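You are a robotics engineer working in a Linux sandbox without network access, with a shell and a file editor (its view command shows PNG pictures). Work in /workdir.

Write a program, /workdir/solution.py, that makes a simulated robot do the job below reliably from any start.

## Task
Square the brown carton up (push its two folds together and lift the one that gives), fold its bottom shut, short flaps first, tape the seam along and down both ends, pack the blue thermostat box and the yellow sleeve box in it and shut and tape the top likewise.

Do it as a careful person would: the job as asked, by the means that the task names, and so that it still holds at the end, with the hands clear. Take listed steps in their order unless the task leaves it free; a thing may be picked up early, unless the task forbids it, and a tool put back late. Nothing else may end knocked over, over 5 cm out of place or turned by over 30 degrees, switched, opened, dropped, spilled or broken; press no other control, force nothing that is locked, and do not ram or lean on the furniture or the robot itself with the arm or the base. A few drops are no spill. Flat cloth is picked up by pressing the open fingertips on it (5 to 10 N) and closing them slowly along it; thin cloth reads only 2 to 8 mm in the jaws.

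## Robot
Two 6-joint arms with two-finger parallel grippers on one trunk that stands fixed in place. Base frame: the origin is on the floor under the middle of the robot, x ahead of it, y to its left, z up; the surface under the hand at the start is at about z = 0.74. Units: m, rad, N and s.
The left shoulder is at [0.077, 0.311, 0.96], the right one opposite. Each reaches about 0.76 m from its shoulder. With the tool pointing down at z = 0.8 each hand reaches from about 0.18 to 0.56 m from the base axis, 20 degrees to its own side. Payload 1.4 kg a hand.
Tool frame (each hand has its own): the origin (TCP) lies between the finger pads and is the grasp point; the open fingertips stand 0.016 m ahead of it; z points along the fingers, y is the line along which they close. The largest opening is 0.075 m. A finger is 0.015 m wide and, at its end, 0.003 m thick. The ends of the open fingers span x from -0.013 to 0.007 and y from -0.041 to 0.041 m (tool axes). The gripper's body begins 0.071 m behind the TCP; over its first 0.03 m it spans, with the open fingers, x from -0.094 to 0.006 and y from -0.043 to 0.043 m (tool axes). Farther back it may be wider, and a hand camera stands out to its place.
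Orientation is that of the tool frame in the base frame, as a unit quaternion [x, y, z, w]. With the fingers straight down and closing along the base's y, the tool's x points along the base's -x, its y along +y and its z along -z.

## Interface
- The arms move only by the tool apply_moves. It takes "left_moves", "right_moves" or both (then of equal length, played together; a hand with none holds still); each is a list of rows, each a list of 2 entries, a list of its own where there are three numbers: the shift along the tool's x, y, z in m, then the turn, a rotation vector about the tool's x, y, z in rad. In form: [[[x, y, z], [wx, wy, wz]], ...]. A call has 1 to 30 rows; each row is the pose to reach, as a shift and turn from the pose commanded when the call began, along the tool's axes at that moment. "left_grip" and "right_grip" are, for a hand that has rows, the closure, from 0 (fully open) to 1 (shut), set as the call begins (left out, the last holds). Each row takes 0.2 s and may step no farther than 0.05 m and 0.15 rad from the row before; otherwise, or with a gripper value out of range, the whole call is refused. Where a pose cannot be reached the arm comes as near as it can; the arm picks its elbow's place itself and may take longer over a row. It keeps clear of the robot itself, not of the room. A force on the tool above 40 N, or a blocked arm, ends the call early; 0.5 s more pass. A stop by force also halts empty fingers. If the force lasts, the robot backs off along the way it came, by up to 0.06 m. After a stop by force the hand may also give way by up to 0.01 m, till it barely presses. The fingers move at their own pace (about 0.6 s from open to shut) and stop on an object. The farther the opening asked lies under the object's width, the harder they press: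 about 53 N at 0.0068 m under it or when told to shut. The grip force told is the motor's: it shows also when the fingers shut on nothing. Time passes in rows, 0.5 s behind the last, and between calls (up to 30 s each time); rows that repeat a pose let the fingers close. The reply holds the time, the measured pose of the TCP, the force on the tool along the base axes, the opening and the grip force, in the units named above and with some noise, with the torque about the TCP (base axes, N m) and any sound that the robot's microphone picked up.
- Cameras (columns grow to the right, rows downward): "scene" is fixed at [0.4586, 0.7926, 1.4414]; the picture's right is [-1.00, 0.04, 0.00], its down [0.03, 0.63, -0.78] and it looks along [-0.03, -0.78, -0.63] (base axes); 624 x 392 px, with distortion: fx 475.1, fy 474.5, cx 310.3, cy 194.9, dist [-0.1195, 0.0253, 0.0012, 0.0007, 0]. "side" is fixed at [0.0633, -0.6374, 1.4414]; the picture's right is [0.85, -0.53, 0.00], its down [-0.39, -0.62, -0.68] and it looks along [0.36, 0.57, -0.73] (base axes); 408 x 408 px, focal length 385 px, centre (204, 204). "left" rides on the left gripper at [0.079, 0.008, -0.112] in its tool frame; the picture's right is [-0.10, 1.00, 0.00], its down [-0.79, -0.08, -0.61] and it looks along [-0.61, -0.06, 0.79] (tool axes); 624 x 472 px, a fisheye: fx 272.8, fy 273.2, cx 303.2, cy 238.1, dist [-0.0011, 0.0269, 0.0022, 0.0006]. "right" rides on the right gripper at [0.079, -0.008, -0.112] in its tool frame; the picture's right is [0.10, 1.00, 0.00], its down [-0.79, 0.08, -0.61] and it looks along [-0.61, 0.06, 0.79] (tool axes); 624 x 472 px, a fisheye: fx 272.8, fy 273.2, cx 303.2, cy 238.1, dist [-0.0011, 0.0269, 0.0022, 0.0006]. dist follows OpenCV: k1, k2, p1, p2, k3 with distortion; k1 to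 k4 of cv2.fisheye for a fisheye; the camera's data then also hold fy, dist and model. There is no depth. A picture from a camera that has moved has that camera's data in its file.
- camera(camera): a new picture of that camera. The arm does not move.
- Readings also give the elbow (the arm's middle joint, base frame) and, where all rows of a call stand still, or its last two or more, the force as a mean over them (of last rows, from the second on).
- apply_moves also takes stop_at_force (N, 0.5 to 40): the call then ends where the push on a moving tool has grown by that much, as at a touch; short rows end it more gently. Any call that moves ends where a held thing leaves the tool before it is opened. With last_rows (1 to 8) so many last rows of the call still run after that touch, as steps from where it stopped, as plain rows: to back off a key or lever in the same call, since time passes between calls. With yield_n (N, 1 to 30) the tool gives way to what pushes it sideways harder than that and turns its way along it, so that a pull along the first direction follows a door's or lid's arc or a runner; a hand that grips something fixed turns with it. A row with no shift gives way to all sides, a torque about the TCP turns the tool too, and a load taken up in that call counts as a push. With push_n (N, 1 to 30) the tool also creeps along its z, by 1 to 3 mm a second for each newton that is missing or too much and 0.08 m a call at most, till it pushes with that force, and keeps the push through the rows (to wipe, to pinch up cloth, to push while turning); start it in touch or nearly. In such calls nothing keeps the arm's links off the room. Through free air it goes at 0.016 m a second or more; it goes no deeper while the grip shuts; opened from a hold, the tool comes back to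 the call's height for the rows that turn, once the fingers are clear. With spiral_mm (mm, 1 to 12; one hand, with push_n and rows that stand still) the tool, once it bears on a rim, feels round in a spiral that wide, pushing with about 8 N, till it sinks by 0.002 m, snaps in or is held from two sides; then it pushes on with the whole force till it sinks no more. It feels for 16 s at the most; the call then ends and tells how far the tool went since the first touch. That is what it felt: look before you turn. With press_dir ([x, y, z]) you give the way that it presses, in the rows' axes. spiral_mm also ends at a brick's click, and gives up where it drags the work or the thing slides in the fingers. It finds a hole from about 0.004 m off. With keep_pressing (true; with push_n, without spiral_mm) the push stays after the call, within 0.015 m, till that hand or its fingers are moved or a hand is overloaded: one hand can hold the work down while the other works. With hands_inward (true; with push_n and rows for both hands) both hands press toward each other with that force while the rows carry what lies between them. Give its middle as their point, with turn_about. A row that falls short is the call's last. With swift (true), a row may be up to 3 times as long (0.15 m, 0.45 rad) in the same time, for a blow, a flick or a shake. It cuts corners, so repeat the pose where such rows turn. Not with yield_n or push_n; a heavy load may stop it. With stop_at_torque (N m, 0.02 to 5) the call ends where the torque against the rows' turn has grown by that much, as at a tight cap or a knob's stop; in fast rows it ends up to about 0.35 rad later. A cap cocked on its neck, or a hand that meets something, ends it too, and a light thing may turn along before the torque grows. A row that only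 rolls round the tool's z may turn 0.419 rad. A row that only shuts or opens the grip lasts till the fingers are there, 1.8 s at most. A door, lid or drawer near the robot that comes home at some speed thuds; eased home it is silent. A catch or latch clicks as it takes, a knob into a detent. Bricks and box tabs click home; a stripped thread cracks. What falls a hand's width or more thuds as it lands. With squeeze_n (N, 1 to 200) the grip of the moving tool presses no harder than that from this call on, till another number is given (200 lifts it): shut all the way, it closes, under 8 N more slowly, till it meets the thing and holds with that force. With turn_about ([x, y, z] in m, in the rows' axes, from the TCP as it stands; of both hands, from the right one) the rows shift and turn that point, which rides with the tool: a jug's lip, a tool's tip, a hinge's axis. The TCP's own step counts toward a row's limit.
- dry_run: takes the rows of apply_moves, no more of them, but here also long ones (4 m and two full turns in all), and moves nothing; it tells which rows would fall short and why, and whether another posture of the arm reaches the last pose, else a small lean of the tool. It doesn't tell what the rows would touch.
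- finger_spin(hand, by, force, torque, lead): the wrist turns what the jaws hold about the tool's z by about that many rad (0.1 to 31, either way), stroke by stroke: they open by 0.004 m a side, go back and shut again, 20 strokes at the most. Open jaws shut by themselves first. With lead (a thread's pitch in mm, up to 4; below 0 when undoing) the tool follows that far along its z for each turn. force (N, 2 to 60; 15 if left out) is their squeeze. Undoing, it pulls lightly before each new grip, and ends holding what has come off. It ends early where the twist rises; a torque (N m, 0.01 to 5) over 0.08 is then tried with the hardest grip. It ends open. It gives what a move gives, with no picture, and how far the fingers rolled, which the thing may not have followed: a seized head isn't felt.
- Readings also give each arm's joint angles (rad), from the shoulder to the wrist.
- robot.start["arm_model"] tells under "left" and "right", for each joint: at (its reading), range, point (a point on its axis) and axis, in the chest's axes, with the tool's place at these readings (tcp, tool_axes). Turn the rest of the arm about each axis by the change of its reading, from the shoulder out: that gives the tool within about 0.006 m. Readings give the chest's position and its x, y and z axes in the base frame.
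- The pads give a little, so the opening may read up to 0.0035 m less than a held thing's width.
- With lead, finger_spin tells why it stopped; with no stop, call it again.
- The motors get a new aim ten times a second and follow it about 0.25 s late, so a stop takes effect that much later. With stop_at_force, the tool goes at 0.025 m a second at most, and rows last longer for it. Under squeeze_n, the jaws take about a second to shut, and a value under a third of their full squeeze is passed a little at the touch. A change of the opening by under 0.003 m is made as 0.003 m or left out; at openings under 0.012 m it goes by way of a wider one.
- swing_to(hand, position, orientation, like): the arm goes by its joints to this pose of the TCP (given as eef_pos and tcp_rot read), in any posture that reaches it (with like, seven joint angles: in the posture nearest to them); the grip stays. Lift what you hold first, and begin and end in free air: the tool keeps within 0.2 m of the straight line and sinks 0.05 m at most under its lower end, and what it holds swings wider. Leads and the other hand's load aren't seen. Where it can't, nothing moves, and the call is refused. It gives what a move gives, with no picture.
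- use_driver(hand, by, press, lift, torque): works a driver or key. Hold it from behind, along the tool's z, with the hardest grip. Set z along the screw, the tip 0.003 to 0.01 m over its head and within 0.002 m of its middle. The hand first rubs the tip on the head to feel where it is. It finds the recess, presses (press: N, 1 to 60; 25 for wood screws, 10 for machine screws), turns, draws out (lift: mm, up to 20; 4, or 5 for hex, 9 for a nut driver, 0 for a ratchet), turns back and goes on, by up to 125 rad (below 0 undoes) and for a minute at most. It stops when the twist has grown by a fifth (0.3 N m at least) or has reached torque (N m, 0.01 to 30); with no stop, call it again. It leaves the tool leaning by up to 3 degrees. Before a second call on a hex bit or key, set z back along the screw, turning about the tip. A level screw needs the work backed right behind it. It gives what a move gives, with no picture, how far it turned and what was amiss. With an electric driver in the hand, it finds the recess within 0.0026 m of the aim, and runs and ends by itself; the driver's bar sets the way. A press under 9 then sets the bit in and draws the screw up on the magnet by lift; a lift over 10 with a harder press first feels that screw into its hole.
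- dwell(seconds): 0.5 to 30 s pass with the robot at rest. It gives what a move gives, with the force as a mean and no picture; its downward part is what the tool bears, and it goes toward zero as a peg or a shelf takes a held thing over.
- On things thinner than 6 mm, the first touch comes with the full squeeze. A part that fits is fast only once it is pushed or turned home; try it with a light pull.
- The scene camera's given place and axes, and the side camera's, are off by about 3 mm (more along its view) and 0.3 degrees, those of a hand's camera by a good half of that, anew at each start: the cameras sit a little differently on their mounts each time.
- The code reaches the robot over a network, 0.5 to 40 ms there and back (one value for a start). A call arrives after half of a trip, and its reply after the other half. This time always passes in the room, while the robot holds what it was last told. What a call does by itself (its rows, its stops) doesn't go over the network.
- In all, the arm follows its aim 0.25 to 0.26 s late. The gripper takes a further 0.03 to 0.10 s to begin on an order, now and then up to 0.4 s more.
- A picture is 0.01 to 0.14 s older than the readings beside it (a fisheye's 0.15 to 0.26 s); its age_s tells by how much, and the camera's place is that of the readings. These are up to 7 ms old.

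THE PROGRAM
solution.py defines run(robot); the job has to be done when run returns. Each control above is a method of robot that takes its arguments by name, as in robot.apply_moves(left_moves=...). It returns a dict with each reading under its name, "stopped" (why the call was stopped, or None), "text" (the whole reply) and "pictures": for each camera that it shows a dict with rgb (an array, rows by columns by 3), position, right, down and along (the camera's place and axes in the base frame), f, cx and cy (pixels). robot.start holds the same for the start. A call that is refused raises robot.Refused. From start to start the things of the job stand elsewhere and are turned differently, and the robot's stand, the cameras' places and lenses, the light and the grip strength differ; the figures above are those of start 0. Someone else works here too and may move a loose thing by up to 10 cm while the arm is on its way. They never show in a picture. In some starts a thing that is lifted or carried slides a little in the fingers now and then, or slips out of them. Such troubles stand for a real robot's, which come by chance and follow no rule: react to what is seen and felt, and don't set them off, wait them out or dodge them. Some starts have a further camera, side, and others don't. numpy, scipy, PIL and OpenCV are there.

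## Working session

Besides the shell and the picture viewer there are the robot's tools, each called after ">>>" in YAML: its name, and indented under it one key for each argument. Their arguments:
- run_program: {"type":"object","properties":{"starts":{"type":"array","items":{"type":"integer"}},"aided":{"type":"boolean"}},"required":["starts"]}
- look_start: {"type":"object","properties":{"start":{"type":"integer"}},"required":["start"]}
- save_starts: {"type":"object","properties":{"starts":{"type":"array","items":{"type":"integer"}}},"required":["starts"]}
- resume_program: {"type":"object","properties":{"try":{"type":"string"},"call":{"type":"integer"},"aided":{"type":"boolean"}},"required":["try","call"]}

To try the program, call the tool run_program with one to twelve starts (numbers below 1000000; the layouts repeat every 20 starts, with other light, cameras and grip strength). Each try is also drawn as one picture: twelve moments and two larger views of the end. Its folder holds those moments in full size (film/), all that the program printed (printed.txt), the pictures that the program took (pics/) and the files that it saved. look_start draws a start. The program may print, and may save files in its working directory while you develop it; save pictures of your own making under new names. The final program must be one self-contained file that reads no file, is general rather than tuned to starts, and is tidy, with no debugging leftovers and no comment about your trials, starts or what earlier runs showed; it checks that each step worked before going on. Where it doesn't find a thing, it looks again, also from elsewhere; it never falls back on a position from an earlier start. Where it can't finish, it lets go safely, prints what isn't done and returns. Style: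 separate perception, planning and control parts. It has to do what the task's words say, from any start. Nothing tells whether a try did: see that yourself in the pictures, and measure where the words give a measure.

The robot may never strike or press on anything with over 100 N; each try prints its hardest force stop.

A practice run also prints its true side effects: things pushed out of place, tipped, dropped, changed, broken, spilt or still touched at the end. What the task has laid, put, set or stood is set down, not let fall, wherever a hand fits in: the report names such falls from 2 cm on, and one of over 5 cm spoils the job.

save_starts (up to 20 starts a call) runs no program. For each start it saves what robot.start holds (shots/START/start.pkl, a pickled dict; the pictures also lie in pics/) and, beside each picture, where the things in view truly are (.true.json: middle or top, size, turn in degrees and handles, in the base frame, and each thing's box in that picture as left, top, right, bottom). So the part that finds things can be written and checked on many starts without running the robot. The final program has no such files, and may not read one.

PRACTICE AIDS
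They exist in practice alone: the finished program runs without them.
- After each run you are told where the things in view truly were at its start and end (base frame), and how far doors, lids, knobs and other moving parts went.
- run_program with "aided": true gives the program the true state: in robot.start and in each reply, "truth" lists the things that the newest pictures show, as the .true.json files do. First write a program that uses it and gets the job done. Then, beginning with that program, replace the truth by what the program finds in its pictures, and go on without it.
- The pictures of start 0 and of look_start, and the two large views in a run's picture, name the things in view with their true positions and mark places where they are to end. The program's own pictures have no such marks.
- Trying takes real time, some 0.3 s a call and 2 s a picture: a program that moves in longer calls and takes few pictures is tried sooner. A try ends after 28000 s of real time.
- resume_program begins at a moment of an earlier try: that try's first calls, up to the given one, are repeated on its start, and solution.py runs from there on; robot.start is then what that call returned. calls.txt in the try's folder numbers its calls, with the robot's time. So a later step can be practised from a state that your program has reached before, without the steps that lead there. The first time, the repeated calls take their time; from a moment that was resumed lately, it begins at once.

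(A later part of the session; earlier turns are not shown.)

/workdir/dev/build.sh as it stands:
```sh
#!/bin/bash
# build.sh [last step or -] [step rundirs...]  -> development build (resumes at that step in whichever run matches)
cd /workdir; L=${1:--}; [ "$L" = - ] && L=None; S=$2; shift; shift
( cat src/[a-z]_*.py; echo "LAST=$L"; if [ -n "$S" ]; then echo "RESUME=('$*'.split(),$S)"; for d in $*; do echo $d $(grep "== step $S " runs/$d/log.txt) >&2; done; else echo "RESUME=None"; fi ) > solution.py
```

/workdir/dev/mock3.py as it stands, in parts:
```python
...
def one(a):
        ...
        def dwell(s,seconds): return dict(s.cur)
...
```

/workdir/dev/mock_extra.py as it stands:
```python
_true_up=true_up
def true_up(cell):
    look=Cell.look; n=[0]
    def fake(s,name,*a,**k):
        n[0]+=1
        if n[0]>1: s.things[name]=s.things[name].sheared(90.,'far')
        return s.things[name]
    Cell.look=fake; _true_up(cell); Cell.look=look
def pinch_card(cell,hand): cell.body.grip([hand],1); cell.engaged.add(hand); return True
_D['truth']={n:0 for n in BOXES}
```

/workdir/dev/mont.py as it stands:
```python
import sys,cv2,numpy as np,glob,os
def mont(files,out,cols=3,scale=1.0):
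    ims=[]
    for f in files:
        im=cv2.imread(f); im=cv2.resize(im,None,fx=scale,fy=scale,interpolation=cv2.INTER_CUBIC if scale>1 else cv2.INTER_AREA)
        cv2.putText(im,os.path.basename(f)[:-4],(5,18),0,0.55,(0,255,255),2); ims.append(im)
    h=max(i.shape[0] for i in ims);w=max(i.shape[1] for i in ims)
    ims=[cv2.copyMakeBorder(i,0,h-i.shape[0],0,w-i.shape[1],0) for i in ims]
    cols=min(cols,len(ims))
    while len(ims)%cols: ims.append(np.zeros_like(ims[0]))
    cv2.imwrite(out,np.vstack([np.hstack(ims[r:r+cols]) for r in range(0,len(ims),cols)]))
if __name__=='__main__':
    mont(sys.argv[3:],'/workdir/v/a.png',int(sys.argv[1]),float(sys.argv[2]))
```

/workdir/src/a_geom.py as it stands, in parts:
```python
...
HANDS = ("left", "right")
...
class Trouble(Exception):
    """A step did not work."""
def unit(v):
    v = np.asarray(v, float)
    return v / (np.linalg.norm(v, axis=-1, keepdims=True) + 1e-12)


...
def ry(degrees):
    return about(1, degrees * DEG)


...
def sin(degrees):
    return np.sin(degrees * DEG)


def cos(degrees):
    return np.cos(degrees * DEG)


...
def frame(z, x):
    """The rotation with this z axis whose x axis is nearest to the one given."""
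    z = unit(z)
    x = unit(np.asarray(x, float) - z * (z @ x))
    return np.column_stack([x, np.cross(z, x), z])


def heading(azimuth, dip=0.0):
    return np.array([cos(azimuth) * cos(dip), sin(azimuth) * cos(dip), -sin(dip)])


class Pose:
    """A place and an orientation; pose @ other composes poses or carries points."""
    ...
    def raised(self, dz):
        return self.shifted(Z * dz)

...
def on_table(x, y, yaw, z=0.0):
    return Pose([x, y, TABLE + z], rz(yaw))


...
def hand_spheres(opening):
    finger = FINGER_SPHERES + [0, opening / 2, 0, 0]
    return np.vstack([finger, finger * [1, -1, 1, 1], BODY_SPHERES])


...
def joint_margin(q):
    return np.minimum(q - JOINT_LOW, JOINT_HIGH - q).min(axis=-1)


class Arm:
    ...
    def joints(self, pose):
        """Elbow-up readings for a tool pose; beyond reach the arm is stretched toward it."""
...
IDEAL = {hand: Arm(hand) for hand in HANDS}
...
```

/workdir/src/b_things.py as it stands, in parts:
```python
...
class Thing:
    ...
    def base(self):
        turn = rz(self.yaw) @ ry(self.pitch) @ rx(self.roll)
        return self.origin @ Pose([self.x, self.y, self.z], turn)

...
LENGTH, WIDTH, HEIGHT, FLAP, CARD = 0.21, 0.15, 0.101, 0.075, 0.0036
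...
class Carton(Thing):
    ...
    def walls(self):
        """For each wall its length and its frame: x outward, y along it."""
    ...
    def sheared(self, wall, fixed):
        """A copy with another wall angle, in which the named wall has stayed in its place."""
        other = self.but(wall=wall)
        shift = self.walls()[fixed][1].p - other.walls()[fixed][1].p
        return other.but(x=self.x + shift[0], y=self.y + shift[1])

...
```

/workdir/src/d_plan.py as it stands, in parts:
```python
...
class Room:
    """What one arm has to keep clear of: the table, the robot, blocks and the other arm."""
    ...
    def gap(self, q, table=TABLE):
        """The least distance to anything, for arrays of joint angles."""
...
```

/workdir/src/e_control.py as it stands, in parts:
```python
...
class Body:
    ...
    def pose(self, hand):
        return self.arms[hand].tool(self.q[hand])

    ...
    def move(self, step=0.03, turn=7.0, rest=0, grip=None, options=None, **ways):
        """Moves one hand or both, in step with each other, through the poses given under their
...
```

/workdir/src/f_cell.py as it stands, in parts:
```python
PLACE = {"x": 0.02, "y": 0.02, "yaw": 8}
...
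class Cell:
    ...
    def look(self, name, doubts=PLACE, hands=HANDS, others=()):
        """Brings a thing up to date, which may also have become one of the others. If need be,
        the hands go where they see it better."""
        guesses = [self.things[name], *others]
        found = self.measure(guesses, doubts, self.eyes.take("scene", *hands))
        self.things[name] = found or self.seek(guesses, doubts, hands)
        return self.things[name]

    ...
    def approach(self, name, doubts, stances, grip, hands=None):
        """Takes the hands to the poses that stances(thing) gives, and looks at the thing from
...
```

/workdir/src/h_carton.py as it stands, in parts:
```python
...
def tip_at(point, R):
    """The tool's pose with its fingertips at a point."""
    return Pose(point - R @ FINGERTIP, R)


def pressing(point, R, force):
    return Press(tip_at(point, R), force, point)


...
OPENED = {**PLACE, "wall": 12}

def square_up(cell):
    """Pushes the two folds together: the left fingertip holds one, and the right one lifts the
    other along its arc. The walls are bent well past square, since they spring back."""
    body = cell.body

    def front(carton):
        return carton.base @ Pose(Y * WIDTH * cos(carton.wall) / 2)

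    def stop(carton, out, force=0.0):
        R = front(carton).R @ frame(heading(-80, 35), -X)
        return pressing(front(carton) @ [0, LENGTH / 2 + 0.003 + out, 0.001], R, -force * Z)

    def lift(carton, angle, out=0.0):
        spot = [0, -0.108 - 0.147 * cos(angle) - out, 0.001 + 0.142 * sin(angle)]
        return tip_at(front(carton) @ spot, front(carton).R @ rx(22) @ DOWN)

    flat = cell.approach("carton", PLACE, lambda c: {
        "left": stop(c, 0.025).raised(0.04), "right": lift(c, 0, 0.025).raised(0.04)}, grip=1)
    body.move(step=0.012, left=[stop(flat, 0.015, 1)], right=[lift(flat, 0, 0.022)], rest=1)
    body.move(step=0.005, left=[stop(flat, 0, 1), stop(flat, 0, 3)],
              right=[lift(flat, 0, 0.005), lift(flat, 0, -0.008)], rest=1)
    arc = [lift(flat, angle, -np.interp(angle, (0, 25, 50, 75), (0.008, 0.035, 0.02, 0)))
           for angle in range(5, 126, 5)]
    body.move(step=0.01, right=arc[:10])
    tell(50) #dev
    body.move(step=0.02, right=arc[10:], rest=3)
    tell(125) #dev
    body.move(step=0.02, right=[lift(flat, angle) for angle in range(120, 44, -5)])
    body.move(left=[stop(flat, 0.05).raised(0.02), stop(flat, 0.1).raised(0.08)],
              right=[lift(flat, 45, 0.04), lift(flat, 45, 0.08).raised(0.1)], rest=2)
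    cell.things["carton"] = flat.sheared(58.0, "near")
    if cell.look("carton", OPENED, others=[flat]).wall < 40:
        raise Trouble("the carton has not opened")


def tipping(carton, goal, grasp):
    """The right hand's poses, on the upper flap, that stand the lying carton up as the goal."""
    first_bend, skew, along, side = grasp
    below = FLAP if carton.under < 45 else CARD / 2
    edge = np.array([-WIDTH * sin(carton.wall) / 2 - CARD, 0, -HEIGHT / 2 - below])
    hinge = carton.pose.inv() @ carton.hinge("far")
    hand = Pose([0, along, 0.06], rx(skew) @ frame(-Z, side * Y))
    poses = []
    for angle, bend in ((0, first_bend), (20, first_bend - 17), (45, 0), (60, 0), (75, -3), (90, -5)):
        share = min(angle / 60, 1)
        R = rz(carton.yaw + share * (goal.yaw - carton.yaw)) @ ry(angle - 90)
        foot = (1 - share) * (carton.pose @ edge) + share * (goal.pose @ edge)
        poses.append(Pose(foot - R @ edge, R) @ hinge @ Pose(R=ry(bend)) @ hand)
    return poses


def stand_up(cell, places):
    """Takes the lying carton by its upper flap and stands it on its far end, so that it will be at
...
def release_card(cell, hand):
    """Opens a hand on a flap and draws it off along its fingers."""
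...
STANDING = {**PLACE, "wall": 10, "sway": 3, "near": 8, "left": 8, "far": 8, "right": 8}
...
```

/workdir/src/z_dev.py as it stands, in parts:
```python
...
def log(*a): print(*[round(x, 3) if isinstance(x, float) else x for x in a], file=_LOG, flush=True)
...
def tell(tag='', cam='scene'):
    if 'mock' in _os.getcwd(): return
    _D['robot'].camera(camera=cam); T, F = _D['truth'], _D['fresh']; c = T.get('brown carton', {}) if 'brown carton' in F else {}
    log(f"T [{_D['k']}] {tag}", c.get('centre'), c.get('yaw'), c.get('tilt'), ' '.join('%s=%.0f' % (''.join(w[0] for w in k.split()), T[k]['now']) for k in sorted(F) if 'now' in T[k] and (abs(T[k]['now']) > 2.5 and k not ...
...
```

```bash
cd /workdir; dev/lg 047_start19 5
```

```text
== step 5 square_up at call 88 t=0 real=1
 [89] t=133 l [0.466 0.058 0.789] e[ 1.  1. -2.] 0.5d F[-6.  0.  2.] w0.000
 [90] t=135 r [ 0.363 -0.365  0.796] e[-2. -1. -0.] 0.7d F[-4.  2.  1.] w0.000
# [93] fit1 carton q=0.99 sc20/20 le64/65 ri86/86 x=0.414 y=-0.158 yaw=-14 sd2.1  n[-3  0  0] f[-3  1  0] l[-2  1  0] r[-4  1  0] | 
 [94] t=137 l [0.463 0.049 0.75 ] e[0. 0. 3.] 0.5d F[2. 1. 3.] w0.000 r [ 0.363 -0.362  0.757] e[-0. -2.  1.] 0.4d F[-0.  0.  1.] w0.000
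 [95] t=139 l [0.461 0.037 0.748] e[ 3. -1. 10.] 2.3d F[2. 3. 7.] w0.000 r [ 0.369 -0.334  0.757] e[-1. -3.  1.] 1.1d F[-0. -1.  3.] w0.000
 [96] t=144 r [ 0.374 -0.303  0.855] e[-12. -35. -11.] 11.0d F[ -4. -16.   2.] w0.000
T [97] 50 [0.435, -0.067, 0.77] -104.0 16 
 [98] t=148 r [ 0.42  -0.131  0.868] e[ -5. -17.  -5.] 4.4d F[-7. -9.  0.] w0.000
T [99] 125 [0.441, -0.083, 0.751] -105.0 2 lw=120 rw=120
 [100] t=151 r [ 0.379 -0.298  0.857] e[ 1. -1.  1.] 0.4d F[-0.  1.  2.] w0.000
 [101] t=154 l [0.485 0.13  0.827] e[ 0.  1. -3.] 0.4d F[ 2.  1. -2.] w0.000 r [ 0.361 -0.372  0.954] e[ 2.  3. -2.] 0.4d F[ 0.  0. -2.] w0.000
# [104] fit2 carton q=0.89 sc35/35 le74/84 ri76/88 x=0.431 y=-0.119 yaw=-15 wall=59 sd1.9  n[-1 -1  0] f[-2 -1  0] l[-2 -1  0] r[-1  0  0] | lw=59
== step 6 stand_bottom_up at call 104 t=154 real=34
choose stand the carton up  0.025
tip plan ((0.345, -0.08, 9), (32, 30, 0.035, -1))
 [105] t=161 r [ 0.293 -0.089  0.885] e[-0. -2. -1.] 0.5d F[ 1. -1.  3.] w0.075
# [107] fit3 carton q=0.98 sc46/46 ri78/80 x=0.434 y=-0.118 yaw=-15 wall=59 sd2.5  n[2 0 0] f[0 1 0] l[2 0 0] r[0 1 0] | lw=59
 [108] t=164 r [ 0.334 -0.093  0.903] e[-1.  2. -3.] 0.4d F[ 1.  1. -4.] w0.075
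 [109] t=166 r [ 0.336 -0.095  0.908] e[ 1. -0.  2.] 1.3d F[-0.  0. -2.] w0.003
 [110] t=172 r [ 0.413 -0.027  1.005] e[29. 10. 21.] 8.9d F[-0. -5.  8.] w0.003
 [111] t=174 r [ 0.424 -0.024  0.987] e[13. 10. 13.] 4.8d F[-4. -3.  6.] w0.003
 [112] t=175 r [ 0.426 -0.023  0.99 ] e[1. 1. 4.] 0.5d F[-3. -1.  0.] w0.003
T [113] stood [0.312, 0.024, 0.866] -82.0 89 bbf=10 lw=48 rbf=-4 rw=48
choose square the carton (-80, 35) 0.046
 [114] t=179 l [0.297 0.133 0.903] e[-1.  1. -2.] 0.7d F[ 3.  2. -0.] w0.000
# [117] fit4 carton q=0.78 sc36/36 le103/112 ri92/149 x=0.373 y=-0.023 yaw=8 wall=52 sway=-1 near=-2 left=0 far=9 right=-3 sd2.1  n[ 1  1 -1] f[-1 -2 -2] l[ 1  0 -1] r[ 0  0 -2] | bbf=9 lw=5
choose square the carton (-80, 35) 0.053
 [118] t=181 l [0.331 0.154 0.903] e[ 0. -0. -2.] 0.6d F[-4. -2.  0.] w0.000
# [121] fit5 carton q=0.88 sc36/36 le116/127 ri132/161 x=0.374 y=-0.022 yaw=9 wall=52 sway=-1 near=-1 left=-0 far=8 right=-4 sd1.7  n[ 2  2 -1] f[ 0  0 -2] l[ 2  1 -1] r[ 1  2 -2] | bbf=9 lw
choose square the carton (-80, 35) 0.053
 [122] t=186 l [0.293 0.034 0.901] e[-3.  2. -3.] 0.8d F[-3.  4.  1.] w0.000
T [123] pushed 96 [0.287, -0.094, 0.867] -81.0 90 bbf=9 lw=94 rw=94
 [124] t=188 l [0.301 0.108 0.902] e[ 3.  0. -2.] 0.5d F[-1. -0. -1.] w0.000
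# [127] fit6 carton q=0.92 sc51/51 le101/117 ri135/143 x=0.363 y=-0.074 yaw=9 wall=93 sway=-0 near=-1 left=-1 far=8 right=-1 sd1.7  n[ 1  5 -2] f[ 1  1 -1] l[ 1  2 -2] r[ 1  3 -2] | bbf=9 lw
 [128] t=190 r [ 0.423 -0.025  0.99 ] e[ 0. -1.  1.] 0.1d F[-2. -1. -1.] w0.029
 [129] t=192 r [ 0.422 -0.057  1.037] e[ 3. -0. -2.] 0.5d F[-0.  1. -2.] w0.029
T [130] free [0.276, -0.086, 0.866] -72.0 90 lw=76 rw=76
== step 7 fold_flaps at call 130 t=192 real=95
choose fold the short flaps (90, 0) 0.013
choose fold the near flap (10, 0) 0.018
 [131] t=195 l [0.351 0.076 0.976] e[-1. -0.  1.] 0.4d F[-1.  1. -1.] w0.000
 [132] t=201 r [ 0.401 -0.222  0.974] e[-0. -1. -0.] 0.6d F[1. 0. 2.] w0.000
# [135] fit7 carton q=0.91 sc23/24 le90/101 ri100/109 x=0.352 y=-0.080 yaw=18 wall=76 sway=1 near=0 left=0 far=0 right=-2 sd2.0  n[0 0 0] f[ 0 -1 -1] l[ 0  0 -1] r[-1 -1  0] | lw=76
choose fold the short flaps (90, 0) 0.005
choose fold the near flap (20, 0) 0.02
 [136] t=204 l [0.328 0.07  0.973] e[-2.  0. -1.] 0.4d F[ 2. -0.  0.] w0.000
 [137] t=205 r [ 0.406 -0.221  0.975] e[ 1. -0.  1.] 0.5d F[-6.  1. -2.] w0.000
# [140] fit8 carton q=0.95 sc28/29 le99/103 ri99/107 x=0.351 y=-0.079 yaw=18 wall=76 sway=1 near=0 left=1 far=-0 right=-3 sd2.0  n[-1  1  0] f[-1  0 -1] l[-1  1 -1] r[-2  0  0] | lw=76
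choose fold the short flaps (90, 0) 0.005
choose fold the near flap (20, 0) 0.02
 [141] t=210 l [0.329 0.003 0.922] e[-1. -1.  0.] 0.3d F[ 1. -1.  2.] w0.000 r [ 0.397 -0.129  0.924] e[-0.  1.  1.] 0.4d F[ 1. -0.  2.] w0.000
T [142] short [0.362, -0.099, 0.866] -24.0 90 lw=52 rw=52
 [143] t=213 l [0.325 0.013 0.908] e[-3.  1. -2.] 1.1d F[-2.  2.  1.] w0.000 r [ 0.354 -0.036  0.929] e[ 3. -1. -2.] 0.5d F[ 4. -2.  1.] w0.000
T [144] slid [0.375, -0.021, 0.867] 2.0 91 lw=18 rw=18
 [145] t=218 l [0.323 0.08  0.973] e[ 4.  0. -2.] 0.5d F[ 3. -2. -0.] w0.000 r [ 0.35  -0.04   0.914] e[ 0. -0. -1.] 0.2d F[1. 0. 0.] w0.000
T [146] bar [0.396, -0.022, 0.866] 2.0 90 lw=41 rw=41
choose fold the short flaps (90, 0) 0.005
choose fold the near flap (20, 0) 0.02
 [147] t=222 l [0.236 0.05  0.987] e[ 2.  1. -1.] 0.7d F[ 2. -1.  2.] w0.075
# [149] fit9 carton q=0.46 sc8/14 le29/67 x=0.344 y=0.071 yaw=15 wall=77 sway=0 near=3 left=90 far=2 right=90 sd7.9  r[-25 -10   0] f[-84 -11  -1] r[ 27 -61   0] f[-136   40   -1] | lw=42
 [150] t=229 l [0.297 0.074 0.976] e[-1.  0. -1.] 0.7d F[-4. -0. -0.] w0.075
# [153] fit10 carton q=0.31 le23/59 sc9/27 si2/25 x=0.390 y=0.017 yaw=-17 wall=77 sway=2 near=0 left=90 far=6 right=90 sd5.5  f[60  0 -3] l[-82  33  -1] n[-19  26   2] f[-100  -56   -3] | lw
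 [154] t=235 l [ 0.208 -0.065  1.049] e[ 9. 10.  7.] 4.1d F[ 1.  9. -3.] w0.075
   TEXT ['left hand out of reach, approached as far as the arm can: row 19 (row 19: the arm would meet the other arm; short by 0.012 m and 0.07 rad)', 'the left forearm leant on something, u
!! Stopped('a move stopped: out of reach') 
```

View /workdir/runs/047_start19/film.png

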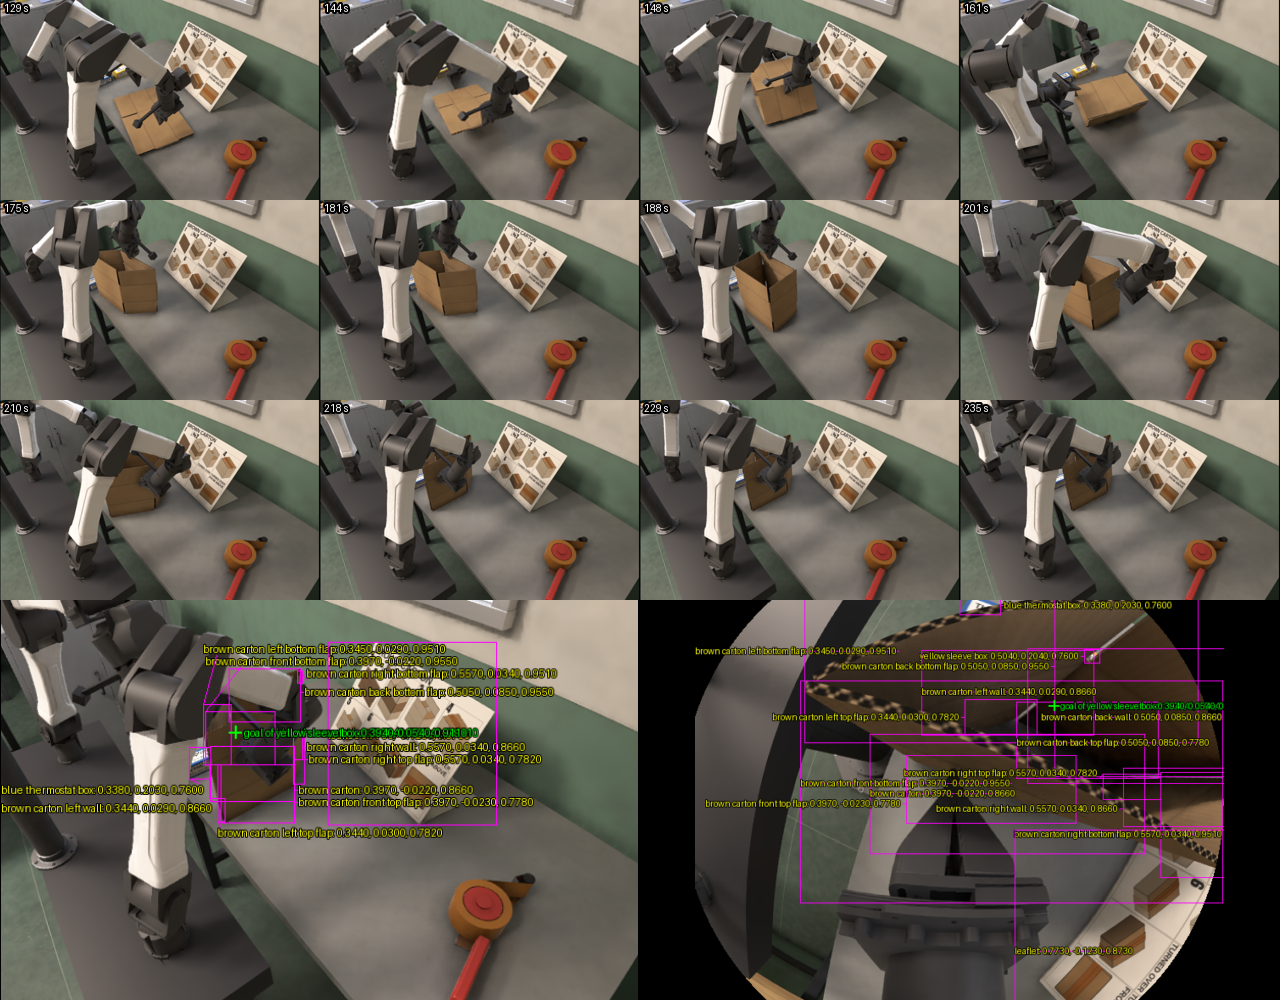

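```bash
cd /workdir; ls runs/047_start19/pics | grep -v json | tr '\n' ' '; python3 dev/mont.py 3 0.75 runs/047_start19/pics/{138_scene,139_left,140_right,142_scene,144_scene,146_scene}.png
```

```text
107_right.png 111_scene.png 112_left.png 113_right.png 118_scene.png 120_scene.png 123_scene.png 124_left.png 125_right.png 127_scene.png 128_right.png 135_scene.png 137_scene.png 138_left.png 139_right.png 141_scene.png 142_left.png 143_right.png 145_scene.png 147_scene.png 148_left.png 149_right.png 152_scene.png 155_scene.png 156_left.png 157_right.png 160_scene.png 161_left.png 162_right.png 164_scene.png 166_scene.png 168_scene.png 170_scene.png 171_left.png 173_left.png 174_scene.png 175_side.png 177_scene.png 178_left.png 179_right.png [ WARN:0@0.009] global loadsave.cpp:275 findDecoder imread_('runs/047_start19/pics/138_scene.png'): can't open/read file: check file path/integrity
Traceback (most recent call last):
  File "/workdir/dev/mont.py", line 13, in <module>
    mont(sys.argv[3:],'/workdir/v/a.png',int(sys.argv[1]),float(sys.argv[2]))
    ~~~~^^^^^^^^^^^^^^^^^^^^^^^^^^^^^^^^^^^^^^^^^^^^^^^^^^^^^^^^^^^^^^^^^^^^^
  File "/workdir/dev/mont.py", line 5, in mont
    im=cv2.imread(f); im=cv2.resize(im,None,fx=scale,fy=scale,interpolation=cv2.INTER_CUBIC if scale>1 else cv2.INTER_AREA)
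                         ~~~~~~~~~~^^^^^^^^^^^^^^^^^^^^^^^^^^^^^^^^^^^^^^^^^^^^^^^^^^^^^^^^^^^^^^^^^^^^^^^^^^^^^^^^^^^^^^^^
cv2.error: OpenCV(4.12.0) /io/opencv/modules/imgproc/src/resize.cpp:4208: error: (-215:Assertion failed) !ssize.empty() in function 'resize'
```

View /workdir/v/a.png

```text
The path /workdir/v/a.png does not exist. Please provide a valid path.
```

```bash
cd /workdir; sed -n '85,96p' runs/047_start19/calls.txt | cut -c1-150; ls runs/044_start19/pics | grep -v json | tail -5 | tr '\n' ' '; python3 dev/mont.py 3 0.68 runs/047_start19/pics/{160_scene,161_left,162_right,164_scene,166_scene,168_scene}.png
```

```text
85 129.3 s camera
86 129.3 s camera
87 129.3 s camera
88 130.4 s dwell
89 132.9 s apply_moves
90 135.1 s apply_moves
91 135.1 s camera
92 135.1 s camera
93 135.2 s camera
94 136.8 s apply_moves
95 139.0 s apply_moves
96 143.5 s apply_moves
134_scene.png 135_side.png 136_scene.png 137_left.png 138_right.png 
```

View /workdir/v/a.png

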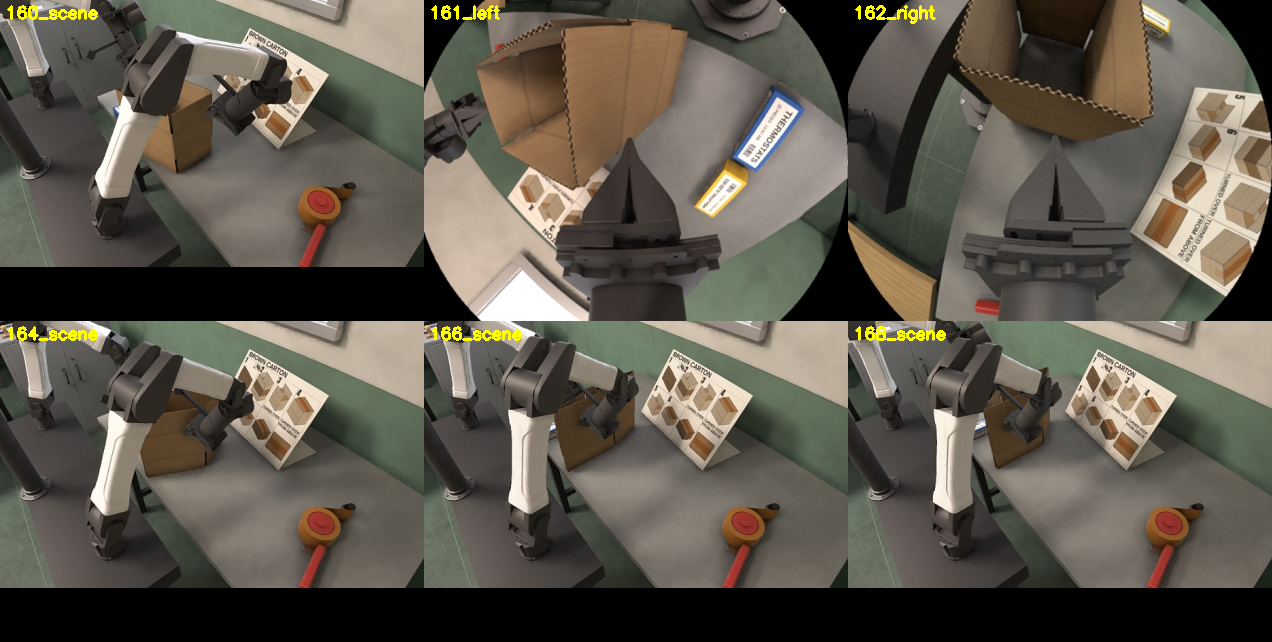

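```bash
cd /workdir; cat > src/x_exp.py <<'E'


def stand_bottom_up(cell):
    body = cell.body
    stand_up(cell, [(0.345, -0.08, 9), (0.345, -0.1, 6)])
    def bob(tag):
        p = body.pose("right")
        body.move(step=0.01, right=[p.raised(0.025)], rest=4); tell(tag + ' lifted')
        body.move(step=0.01, right=[p], rest=3); tell(tag + ' down')
    tell('stood'); bob('first')
    def push(carton, wall, style=(-80, 35), out=0.0):
        point = carton.sheared(wall, "far").walls()["left"][1] @ [0.005 + out, 0.05, 0.03]
        return tip_at(point, carton.base.R @ frame(heading(*style), -X))
    carton = cell.approach("carton", STANDING, lambda c: {"left": push(c, c.wall, out=.035)}, 1, HANDS)
    for goal, hold in ((110, 0), (134, 0), (134, 20)):
        body.move(step=0.012, left=[push(carton, w) for w in np.linspace(carton.wall, goal, 8)], rest=3); tell(f'pushed {goal}')
        if hold: body.robot.dwell(seconds=hold)
        body.move(step=0.012, left=[push(carton, w) for w in np.linspace(goal, 60, 8)] + [push(carton, 60, out=.02)], rest=3); tell('back')
        bob(str(goal))
    body.move(step=0.012, left=[push(carton, w) for w in np.linspace(60, 96, 8)], rest=3); tell(f'pushed 96')
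    body.move(step=0.012, left=[push(carton, w) for w in np.linspace(96, 60, 8)] + [push(carton, 60, out=.02)], rest=3); tell('back')
    release_card(cell, "right"); tell('free')
    body.robot.dwell(seconds=20); tell('later')
E
dev/build.sh 7 5 044_start4 044_start12 044_start19
```

```text
044_start4 == step 5 square_up at call 90 t=138 real=184
044_start12 == step 5 square_up at call 85 t=129 real=185
044_start19 == step 5 square_up at call 87 t=129 real=179
```

>>> resume_program:
  try: "044_start4"
  call: 90
  aided: true

```text
start 4: the program ran to its end; ended at 155 s after 14 calls; force stops 0; side effects: none; picture: runs/048_start4/film.png
truly, at the start (base frame, m): brown carton middle [0.314, -0.172, 0.742], turned -84.0 degrees; blue thermostat box middle [0.305, 0.028, 0.76], turned -161.0 degrees; brown carton inside top [0.27, -0.177, 0.818], turned -84.0 degrees; yellow sleeve box middle [0.371, 0.174, 0.76], turned 172.0 degrees; brown carton back wall middle [0.33, -0.321, 0.751], turned to 178.0 degrees (shut 90.0, open 0.0); brown carton left wall middle [0.311, -0.142, 0.748], turned to 2.0 degrees (shut 90.0, open 0.0); brown carton front top flap middle [0.403, -0.163, 0.742], turned to 0.0 degrees (shut 90.0, open 0.0); brown carton left top flap middle [0.396, -0.133, 0.748], turned to 0.0 degrees (shut 90.0, open 0.0); brown carton back top flap middle [0.418, -0.312, 0.751], turned to 0.0 degrees (shut 90.0, open 0.0); brown carton right wall middle [0.333, -0.351, 0.744], turned to 2.0 degrees (shut 90.0, open 0.0); brown carton right top flap middle [0.417, -0.342, 0.744], turned to -0.0 degrees (shut 90.0, open 0.0); brown carton front bottom flap middle [0.226, -0.181, 0.742], turned to 0.0 degrees (shut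 90.0, open 0.0); brown carton left bottom flap middle [0.227, -0.151, 0.748], turned to 0.0 degrees (shut 90.0, open 0.0); brown carton back bottom flap middle [0.241, -0.33, 0.751], turned to 0.0 degrees (shut 90.0, open 0.0); brown carton right bottom flap middle [0.248, -0.36, 0.744], turned to -0.0 degrees (shut 90.0, open 0.0); leaflet middle [0.586, -0.114, 0.873], turned -89.0 degrees
truly, at the end (base frame, m): brown carton middle [0.347, -0.077, 0.742], turned -86.0 degrees; blue thermostat box middle [0.508, 0.203, 0.76], turned 178.0 degrees; brown carton inside top [0.303, -0.08, 0.818], turned -86.0 degrees; yellow sleeve box middle [0.334, 0.204, 0.76], turned -180.0 degrees; brown carton left wall middle [0.345, -0.046, 0.76], turned to 11.3 degrees (shut 90.0, open 0.0); brown carton left bottom flap middle [0.261, -0.051, 0.76], turned to 0.0 degrees (shut 90.0, open 0.0); brown carton left top flap middle [0.43, -0.04, 0.76], turned to 0.0 degrees (shut 90.0, open 0.0); brown carton back wall middle [0.357, -0.224, 0.775], turned to 168.7 degrees (shut 90.0, open 0.0); brown carton right wall middle [0.359, -0.256, 0.757], turned to 11.3 degrees (shut 90.0, open 0.0); brown carton front bottom flap middle [0.259, -0.083, 0.742], turned to 0.1 degrees (shut 90.0, open 0.0); brown carton front top flap middle [0.436, -0.072, 0.742], turned to 0.0 degrees (shut 90.0, open 0.0); brown carton back bottom flap middle [0.268, -0.23, 0.775], turned to 0.0 degrees (shut 90.0, open 0.0); brown carton right bottom flap middle [0.274, -0.262, 0.756], turned to -0.1 degrees (shut 90.0, open 0.0); brown carton back top flap middle [0.446, -0.218, 0.775], turned to 0.0 degrees (shut 90.0, open 0.0); brown carton right top flap middle [0.444, -0.25, 0.756], turned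 to -0.1 degrees (shut 90.0, open 0.0); leaflet middle [0.586, -0.114, 0.873], turned -89.0 degrees
truly, parts that move: brown carton back wall turns from 90 (shut) to 0 (open) degrees: 178 at the start, 168.7 to 178 on the way, 168.7 at the end; brown carton left wall turns from 90 (shut) to 0 (open) degrees: 2 at the start, 2 to 11.3 on the way, 11.3 at the end; brown carton front top flap turns from 90 (shut) to 0 (open) degrees: 0 at the start, 0 to 0 on the way, 0 at the end; brown carton left top flap turns from 90 (shut) to 0 (open) degrees: 0 at the start, 0 to 0 on the way, 0 at the end; brown carton back top flap turns from 90 (shut) to 0 (open) degrees: 0 at the start, 0 to 0 on the way, 0 at the end; brown carton right wall turns from 90 (shut) to 0 (open) degrees: 2 at the start, 2 to 11.3 on the way, 11.3 at the end; brown carton right top flap turns from 90 (shut) to 0 (open) degrees: -0 at the start, -0.1 to -0 on the way, -0.1 at the end; brown carton front bottom flap turns from 90 (shut) to 0 (open) degrees: 0 at the start, 0 to 0.1 on the way, 0.1 at the end
failed in square_up Stopped('a move stopped: stopped in row 9 (right hand): the arm was blocked; the commanded pose is n
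```

```bash
cd /workdir; dev/lg 048_start4 5 '^T|^#|!!|TEXT|=='
```

```text
== step 5 square_up at call 91 t=0 real=114
# [96] fit1 carton q=0.99 sc34/34 le63/64 ri88/89 x=0.339 y=-0.158 yaw=0 sd2.1  n[-2  2  0] f[-4  2  0] l[-3  2  0] r[-4  2  0] | 
T [100] 50 [0.345, -0.072, 0.77] -87.0 16 
   TEXT ['stops so far: 1', 'stopped in row 9 (right hand): the arm was blocked; the commanded pose is now the measured one']
!! Stopped('a move stopped: stopped in row 9 (right hand): the arm was blocked; the commanded pose is now the measured one') 
```

```bash
cd /workdir; dev/lg 048_start4 5; dev/lg 046_start19 5 | head -18; grep -n "lift\|arc" dev/exp25.py | head -20; python3 dev/mont.py 4 0.75 $(ls runs/048_start4/film/*.png | head -8)
```

```text
== step 5 square_up at call 91 t=0 real=114
 [92] t=142 l [0.337 0.064 0.79 ] e[ 0.  1. -1.] 0.6d F[-3. -0.  2.] w0.000
 [93] t=144 r [ 0.343 -0.37   0.797] e[-0. -1.  1.] 0.5d F[-4.  2.  2.] w0.000
# [96] fit1 carton q=0.99 sc34/34 le63/64 ri88/89 x=0.339 y=-0.158 yaw=0 sd2.1  n[-2  2  0] f[-4  2  0] l[-3  2  0] r[-4  2  0] | 
 [97] t=146 l [0.332 0.055 0.75 ] e[-2. -0.  3.] 0.8d F[-2.  5.  9.] w0.000 r [ 0.339 -0.367  0.758] e[-2. -1.  2.] 0.4d F[-1. -1.  1.] w0.000
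 [98] t=148 l [0.335 0.04  0.75 ] e[ 3. -3.  8.] 2.5d F[-1.  8. 10.] w0.000 r [ 0.338 -0.339  0.755] e[-2. -4. -1.] 0.9d F[ 2. -5.  0.] w0.000
 [99] t=152 r [ 0.351 -0.315  0.854] e[ 11. -44. -13.] 13.3d F[  1. -19.   2.] w0.000
T [100] 50 [0.345, -0.072, 0.77] -87.0 16 
 [101] t=155 r [ 0.356 -0.299  0.888] e[  17. -184.   13.] 27.2d F[-4. -0. -1.] w0.000
   TEXT ['stops so far: 1', 'stopped in row 9 (right hand): the arm was blocked; the commanded pose is now the measured one']
!! Stopped('a move stopped: stopped in row 9 (right hand): the arm was blocked; the commanded pose is now the measured one') 
== step 5 square_up at call 88 t=0 real=1
 [89] t=133 l [0.466 0.058 0.789] e[ 1.  1. -2.] 0.5d F[-6.  0.  2.] w0.000
 [90] t=135 r [ 0.363 -0.365  0.796] e[-2. -1. -0.] 0.7d F[-4.  2.  1.] w0.000
# [93] fit1 carton q=0.99 sc20/20 le64/65 ri86/86 x=0.414 y=-0.158 yaw=-14 sd2.1  n[-3  0  0] f[-3  1  0] l[-2  1  0] r[-4  1  0] | 
 [94] t=137 l [0.463 0.049 0.749] e[-0.  0.  3.] 0.4d F[-5.  2.  4.] w0.000 r [ 0.362 -0.361  0.756] e[-1. -1.  0.] 0.4d F[-0.  0.  2.] w0.000
 [95] t=139 l [0.461 0.036 0.748] e[ 3. -1. 10.] 2.2d F[-2.  3.  9.] w0.000 r [ 0.369 -0.334  0.757] e[-1. -3.  0.] 1.0d F[-0. -1.  3.] w0.000
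T [96] squeezed [0.436, -0.081, 0.742] -104.0 0 
 [97] t=140 r [ 0.37  -0.332  0.777] e[-1. -3. -3.] 1.2d F[ 0. -2. -2.] w0.000
T [98] 10 [0.437, -0.08, 0.747] -104.0 3 
 [99] t=142 r [ 0.371 -0.329  0.801] e[-1. -7. -3.] 2.3d F[-1. -5. -2.] w0.000
T [100] 20 [0.438, -0.079, 0.754] -104.0 7 
 [101] t=144 r [ 0.373 -0.324  0.822] e[ -2. -12.  -5.] 4.2d F[-1. -7. -1.] w0.000
T [102] 30 [0.438, -0.078, 0.76] -104.0 10 
 [103] t=145 r [ 0.374 -0.319  0.842] e[ -3. -14.  -6.] 4.7d F[-2. -6. -1.] w0.000
T [104] 40 [0.437, -0.076, 0.766] -104.0 13 
 [105] t=146 r [ 0.376 -0.31   0.858] e[ -5. -22.  -8.] 7.2d F[-1. -9.  2.] w0.000
T [106] 50 [0.436, -0.071, 0.771] -104.0 16 
 [107] t=151 r [ 0.417 -0.133  0.866] e[ -7. -19.  -8.] 5.4d F[ -6. -10.   0.] w0.000
16:    arc=lambda a: tip(W(0,-0.110-0.148*np.cos(a*D),zr+0.144*np.sin(a*D)),RR)
19:        b.go('right',*[arc(x) for x in np.arange(a0+5,a+1,5)],step=0.02); a0=a; b.cam('scene'); b.tell(a)
21:    b.go('right',*[arc(x) for x in np.arange(120,69,-5)],step=0.02); b.cam('scene'); b.tell('rel')
22:    b.go('right',*[arc(x) for x in np.arange(65,39,-5)],step=0.02); b.cam('scene'); b.tell('rel40')
23:    b.go('right',*[arc(x) for x in np.arange(35,14,-5)],step=0.02); b.cam('scene'); b.tell('rel15')
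57:    def arc(a0,a1,r=0.06):
59:    arc(-30,30); arc(30,60); arc(60,90,0.05); b.cam('left'); b.cam('right'); arc(90,20,0.05);  arc(20,110,0.045); arc(110,130,0.04); b.cam('right'); arc(130,20,0.045); b.cam('right')
79:        yaw=np.arctan2(-(cl-cr)[0],(cl-cr)[1]); log('carton',C,yaw/D); Y=rz(yaw)
119:    gr=grip_in_gun(-0.062,0,True); az=90+np.arctan2(Y[1,0],Y[0,0])/D
176:    c0=C+[0,0,-0.05]; y0=np.arctan2(Y[1,0],Y[0,0])/D; c1=np.array([.385,-0.0,c0[2]])
```

View /workdir/v/a.png

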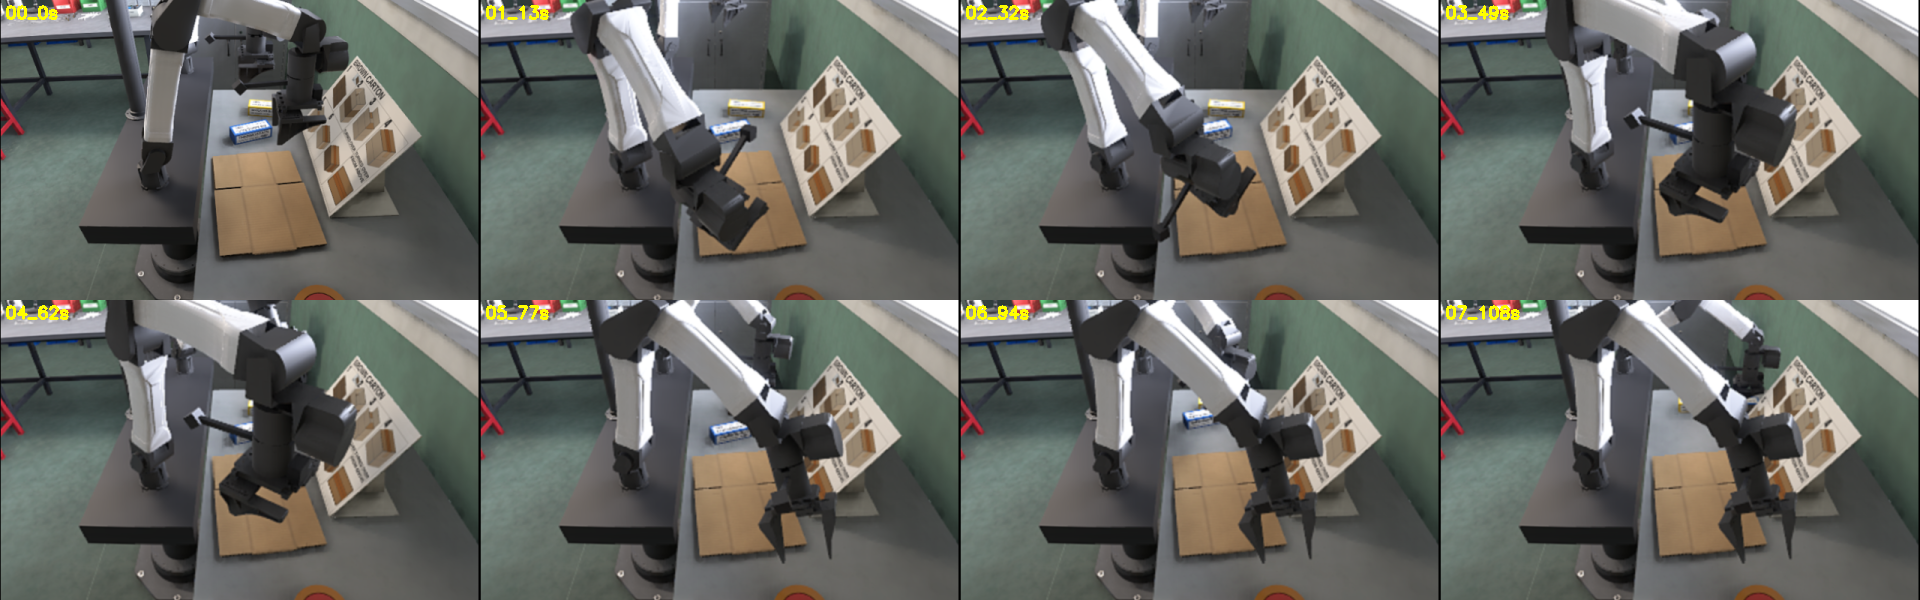

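```bash
cd /workdir; sed -n 8,24p dev/exp25.py; for r in runs/0{08,09,10,11,12,13,14,17}*; do echo $r; grep -E "^T|^ *T " $r/log.txt 2>/dev/null | head -6 | cut -c1-150; done | head -50
```

```text
    W=lambda x,y,z: C+Q@[x,y,z]
    RL=Q@frame(dirv(-80,35),[-1,0,0]); RR=Q@frame([0,0.45,-1],[0,1,0])
    b.both(jway('left',b.cmd['left'],tip(W(0,0.125,0.15),RL)),jway('right',b.cmd['right'],tip(W(0,-0.28,0.15),RR)),1,1)
    b.both([tip(W(0,0.125,0.03),RL)],[tip(W(0,-0.28,0.03),RR)])
    b.go('left',tip(W(0,0.125,-0.02),RL),stop_at_force=8); b.cam('left')
    b.go('right',tip(W(0,-0.28,-0.02),RR),stop_at_force=8)
    zl=(b.cmd['left'][0]+RL@[0,0,0.016])[2]-0.74; zr=(b.cmd['right'][0]+RR@[0,0,0.016])[2]-0.74; log(zl,zr)
    b.both([tip(W(0,0.105,zl+0.001),RL)],[tip(W(0,-0.26,zr+0.001),RR)],step=0.005); b.cam('right'); b.tell()
    arc=lambda a: tip(W(0,-0.110-0.148*np.cos(a*D),zr+0.144*np.sin(a*D)),RR)
    a0=0
    for a in (20,50,90,110,125):
        b.go('right',*[arc(x) for x in np.arange(a0+5,a+1,5)],step=0.02); a0=a; b.cam('scene'); b.tell(a)
    b.cam('left');b.cam('right')
    b.go('right',*[arc(x) for x in np.arange(120,69,-5)],step=0.02); b.cam('scene'); b.tell('rel')
    b.go('right',*[arc(x) for x in np.arange(65,39,-5)],step=0.02); b.cam('scene'); b.tell('rel40')
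    b.go('right',*[arc(x) for x in np.arange(35,14,-5)],step=0.02); b.cam('scene'); b.tell('rel15')
    robot.dwell(seconds=10); b.cam('scene'); b.tell('rel15')
runs/008_start19
runs/009_start19
runs/010_start19
runs/011_start19
runs/012_start19
runs/013_start19
runs/014_start19
runs/017_start19
```

```bash
cd /workdir; python3 - <<'E'
import re
s=open('src/h_carton.py').read()
a=s.index('def square_up(cell):'); b=s.index('def tipping(')
new='''def square_up(cell):
    """Pushes the two folds together with the edges of the fingertips, right on the creases, and
    lifts the right one. The walls are bent well past square, since they spring back."""
    body, lag = cell.body, dict.fromkeys(HANDS, 0.0)

    def edge(carton, hand, spot, force):
        front = carton.base @ Pose([0, WIDTH * cos(carton.wall) / 2 + LENGTH / 2, lag[hand]])
        R = front.R @ frame(heading(-80, 37) if hand == "left" else heading(90, 45), -X)
        tip = front @ spot - 0.003 * R[:, 1] * np.sign(R[2, 1])
        return pressing(tip, R, front.R @ force)

    def stop(carton, out=0.0, push=0.0, press=0.0):
        return edge(carton, "left", [0, out, 0.0048], [0, -push, -press])

    def fold(angle):
        return np.array([0, -LENGTH - WIDTH * cos(angle), CARD + WIDTH * sin(angle)])

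    def lift(carton, angle, push=0.0, out=0.0):
        return edge(carton, "right", fold(angle) * (1 + out / 0.36), -push * unit(fold(angle)))

    def squeeze(angles, pushes, **options):
        body.move(left=[stop(flat, 0, 0.8 * push, 3) for push in pushes],
                  right=[lift(flat, *stage) for stage in zip(angles, pushes)], **options)

    def beyond(angle):
        """How far the right fingertip has stayed outside the opening carton's fold."""
        pose = lift(flat, angle)
        return (pose.p - body.pose("right").p) @ unit(pose.loads[0][1] * -1 + stop(flat).p)

    flat = cell.approach("carton", PLACE, lambda c: {
        "left": stop(c, 0.025).raised(0.04), "right": lift(c, 2, 0, 0.025).raised(0.035)}, grip=1)
    touches = {"left": stop(flat, 0.018, 0, 2), "right": edge(flat, "right", [0, -0.378, 0.0042], -2 * Z)}
    body.move(step=0.012, rest=3, **{hand: [pose, pose.raised(-0.005)] for hand, pose in touches.items()})
    lag.update({hand: body.pose(hand).p[2] - pose.p[2] for hand, pose in touches.items()})
    log('lag', lag) #dev
    body.move(step=0.005, rest=2, left=[stop(flat, 0.01, 0, 1), stop(flat, 0.002, 0, 2)],
              right=[lift(flat, 2, 0, 0.018), lift(flat, 2, 0, 0.008)])
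    squeeze([2, 2], [0, 6], step=0.005, rest=2); tell(2); log(beyond(2)) #dev
    for a, f in ((10, 7), (20, 8), (30, 8), (40, 8), (40, 12), (40, 16), (40, 20), (40, 24)):
        squeeze([a], [f], step=0.008, rest=2); tell((a, f)); log(beyond(a)) #dev
        if a == 40 and beyond(a) < 0.008: break
    for aa in ((45, 50, 55, 60), (65, 70, 75, 80, 85, 90), (95, 100, 105, 110), (115, 120, 125, 131)):
        squeeze(aa, [6] * len(aa), step=0.015, rest=2); tell(aa[-1]); log(beyond(aa[-1])) #dev
    back = list(range(125, 64, -5))
    squeeze(back, np.linspace(5, 0, len(back)), step=0.02); tell('back')
    body.move(left=[stop(flat, 0.05).raised(0.02), stop(flat, 0.1).raised(0.08)],
              right=[lift(flat, 55, 0, 0.04), lift(flat, 55, 0, 0.08).raised(0.08)], rest=2)
    cell.things["carton"] = flat.sheared(66.0, "near")
    if cell.look("carton", OPENED, others=[flat]).wall < 40:
        raise Trouble("the carton has not opened")


'''
open('src/h_carton.py','w').write(s[:a]+new+s[b:])
E
dev/build.sh 6; OMP_NUM_THREADS=1 python3 dev/mock3.py 4 19;  tail -3 /tmp/mock/4/log.txt | cut -c1-200; dev/build.sh 7 5 044_start4 044_start12 044_start19
```

```text
start 19 36 calls 82 s robot 1 s cpu {'margin': (0.15, 36), 'fixed': (0.065, 24, 'right'), 'arms': (0.034, 18)}
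failed in square_up Trouble("a pose is out of the right arm's reach")
start 4 36 calls 80 s robot 1 s cpu {'margin': (0.2, 9), 'fixed': (0.005, 18, 'left'), 'arms': (0.057, 18)}
   TEXT ['heard: rip snap']
reach right [ 0.344 -0.34   0.979] [-0.448  0.486  1.441  1.624  0.88  -0.597]
!! Trouble("a pose is out of the right arm's reach") 044_start4 == step 5 square_up at call 90 t=138 real=184
044_start12 == step 5 square_up at call 85 t=129 real=185
044_start19 == step 5 square_up at call 87 t=129 real=179
```

```bash
cd /workdir; dev/sp <<'E'
for x,yaw in ((.335,0),(.42,-15),(.38,-8)):
  for az,dip,p in ((90,45,0),(80,45,0),(70,45,0),(90,45,15),(90,45,25),(80,45,15),(90,38,20)):
    F=on_table(x,-.145,yaw)@Pose([0,.18,0]); R=F.R@ry(-p)@frame(heading(az,dip),-X)
    W=[tip_at(F@[0,-.21-.15*cos(a),.004+.15*sin(a)],R) for a in (0,20,40,60,90,110,131)]
    q=np.array([IDEAL['right'].joints(w) for w in W]); print(x,az,dip,p,joint_margin(q).round(2),Room(IDEAL['right'],hand_spheres(0),[]).gap(q,0).round(3).min())
E
```

```text
0.335 90 45 0 [0.66 0.54 0.48 0.49 0.67 0.76 0.79] 0.056
0.335 80 45 0 [0.8  0.71 0.65 0.66 0.76 0.8  0.8 ] 0.039
0.335 70 45 0 [0.76 0.76 0.75 0.75 0.77 0.72 0.68] 0.024
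0.335 90 45 15 [0.75 0.74 0.71 0.72 0.75 0.78 0.73] 0.033
0.335 90 45 25 [0.67 0.67 0.66 0.67 0.69 0.63 0.59] 0.021
0.335 80 45 15 [0.68 0.68 0.67 0.68 0.69 0.63 0.59] 0.018
0.335 90 38 20 [0.64 0.63 0.61 0.58 0.61 0.68 0.63] 0.031
0.42 90 45 0 [0.77 0.76 0.73 0.74 0.78 0.82 0.86] 0.071
0.42 80 45 0 [0.75 0.75 0.75 0.77 0.83 0.89 0.95] 0.057
0.42 70 45 0 [0.76 0.76 0.78 0.82 0.88 0.91 0.94] 0.045
0.42 90 45 15 [0.72 0.72 0.73 0.76 0.85 0.92 0.98] 0.048
0.42 90 45 25 [0.68 0.69 0.71 0.76 0.78 0.81 0.85] 0.037
0.42 80 45 15 [0.69 0.7  0.72 0.76 0.79 0.81 0.85] 0.037
0.42 90 38 20 [0.58 0.58 0.59 0.62 0.73 0.82 0.87] 0.044
0.38 90 45 0 [0.77 0.66 0.6  0.61 0.76 0.78 0.82] 0.063
0.38 80 45 0 [0.76 0.76 0.75 0.75 0.79 0.84 0.9 ] 0.047
0.38 70 45 0 [0.75 0.75 0.76 0.78 0.82 0.81 0.81] 0.033
0.38 90 45 15 [0.72 0.72 0.72 0.73 0.79 0.86 0.86] 0.039
0.38 90 45 25 [0.66 0.66 0.67 0.7  0.73 0.72 0.72] 0.028
0.38 80 45 15 [0.67 0.68 0.69 0.72 0.73 0.72 0.72] 0.026
0.38 90 38 20 [0.6  0.59 0.58 0.59 0.66 0.74 0.75] 0.036
```

```bash
cd /workdir; python3 - <<'E'
s=open('src/h_carton.py').read()
s=s.replace('heading(90, 45), -X)\n        tip','heading(85, 45), -X)\n        tip')
s=s.replace('right=[lift(flat, 55, 0, 0.04), lift(flat, 55, 0, 0.08).raised(0.08)], rest=2)','right=[lift(flat, 55, 0, 0.02), lift(flat, 55, 0, 0.05).raised(0.04)], rest=2)')
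open('src/h_carton.py','w').write(s)
E
dev/build.sh 6; OMP_NUM_THREADS=1 python3 dev/mock3.py 4 19; dev/build.sh 7 5 044_start4 044_start12 044_start19
```

```text
start 19 36 calls 82 s robot 1 s cpu {'margin': (0.18, 1), 'fixed': (0.057, 24, 'right'), 'arms': (0.034, 18)}
start 4 37 calls 82 s robot 1 s cpu {'margin': (0.2, 9), 'fixed': (0.005, 18, 'left'), 'arms': (0.057, 18)}044_start4 == step 5 square_up at call 90 t=138 real=184
044_start12 == step 5 square_up at call 85 t=129 real=185
044_start19 == step 5 square_up at call 87 t=129 real=179
```

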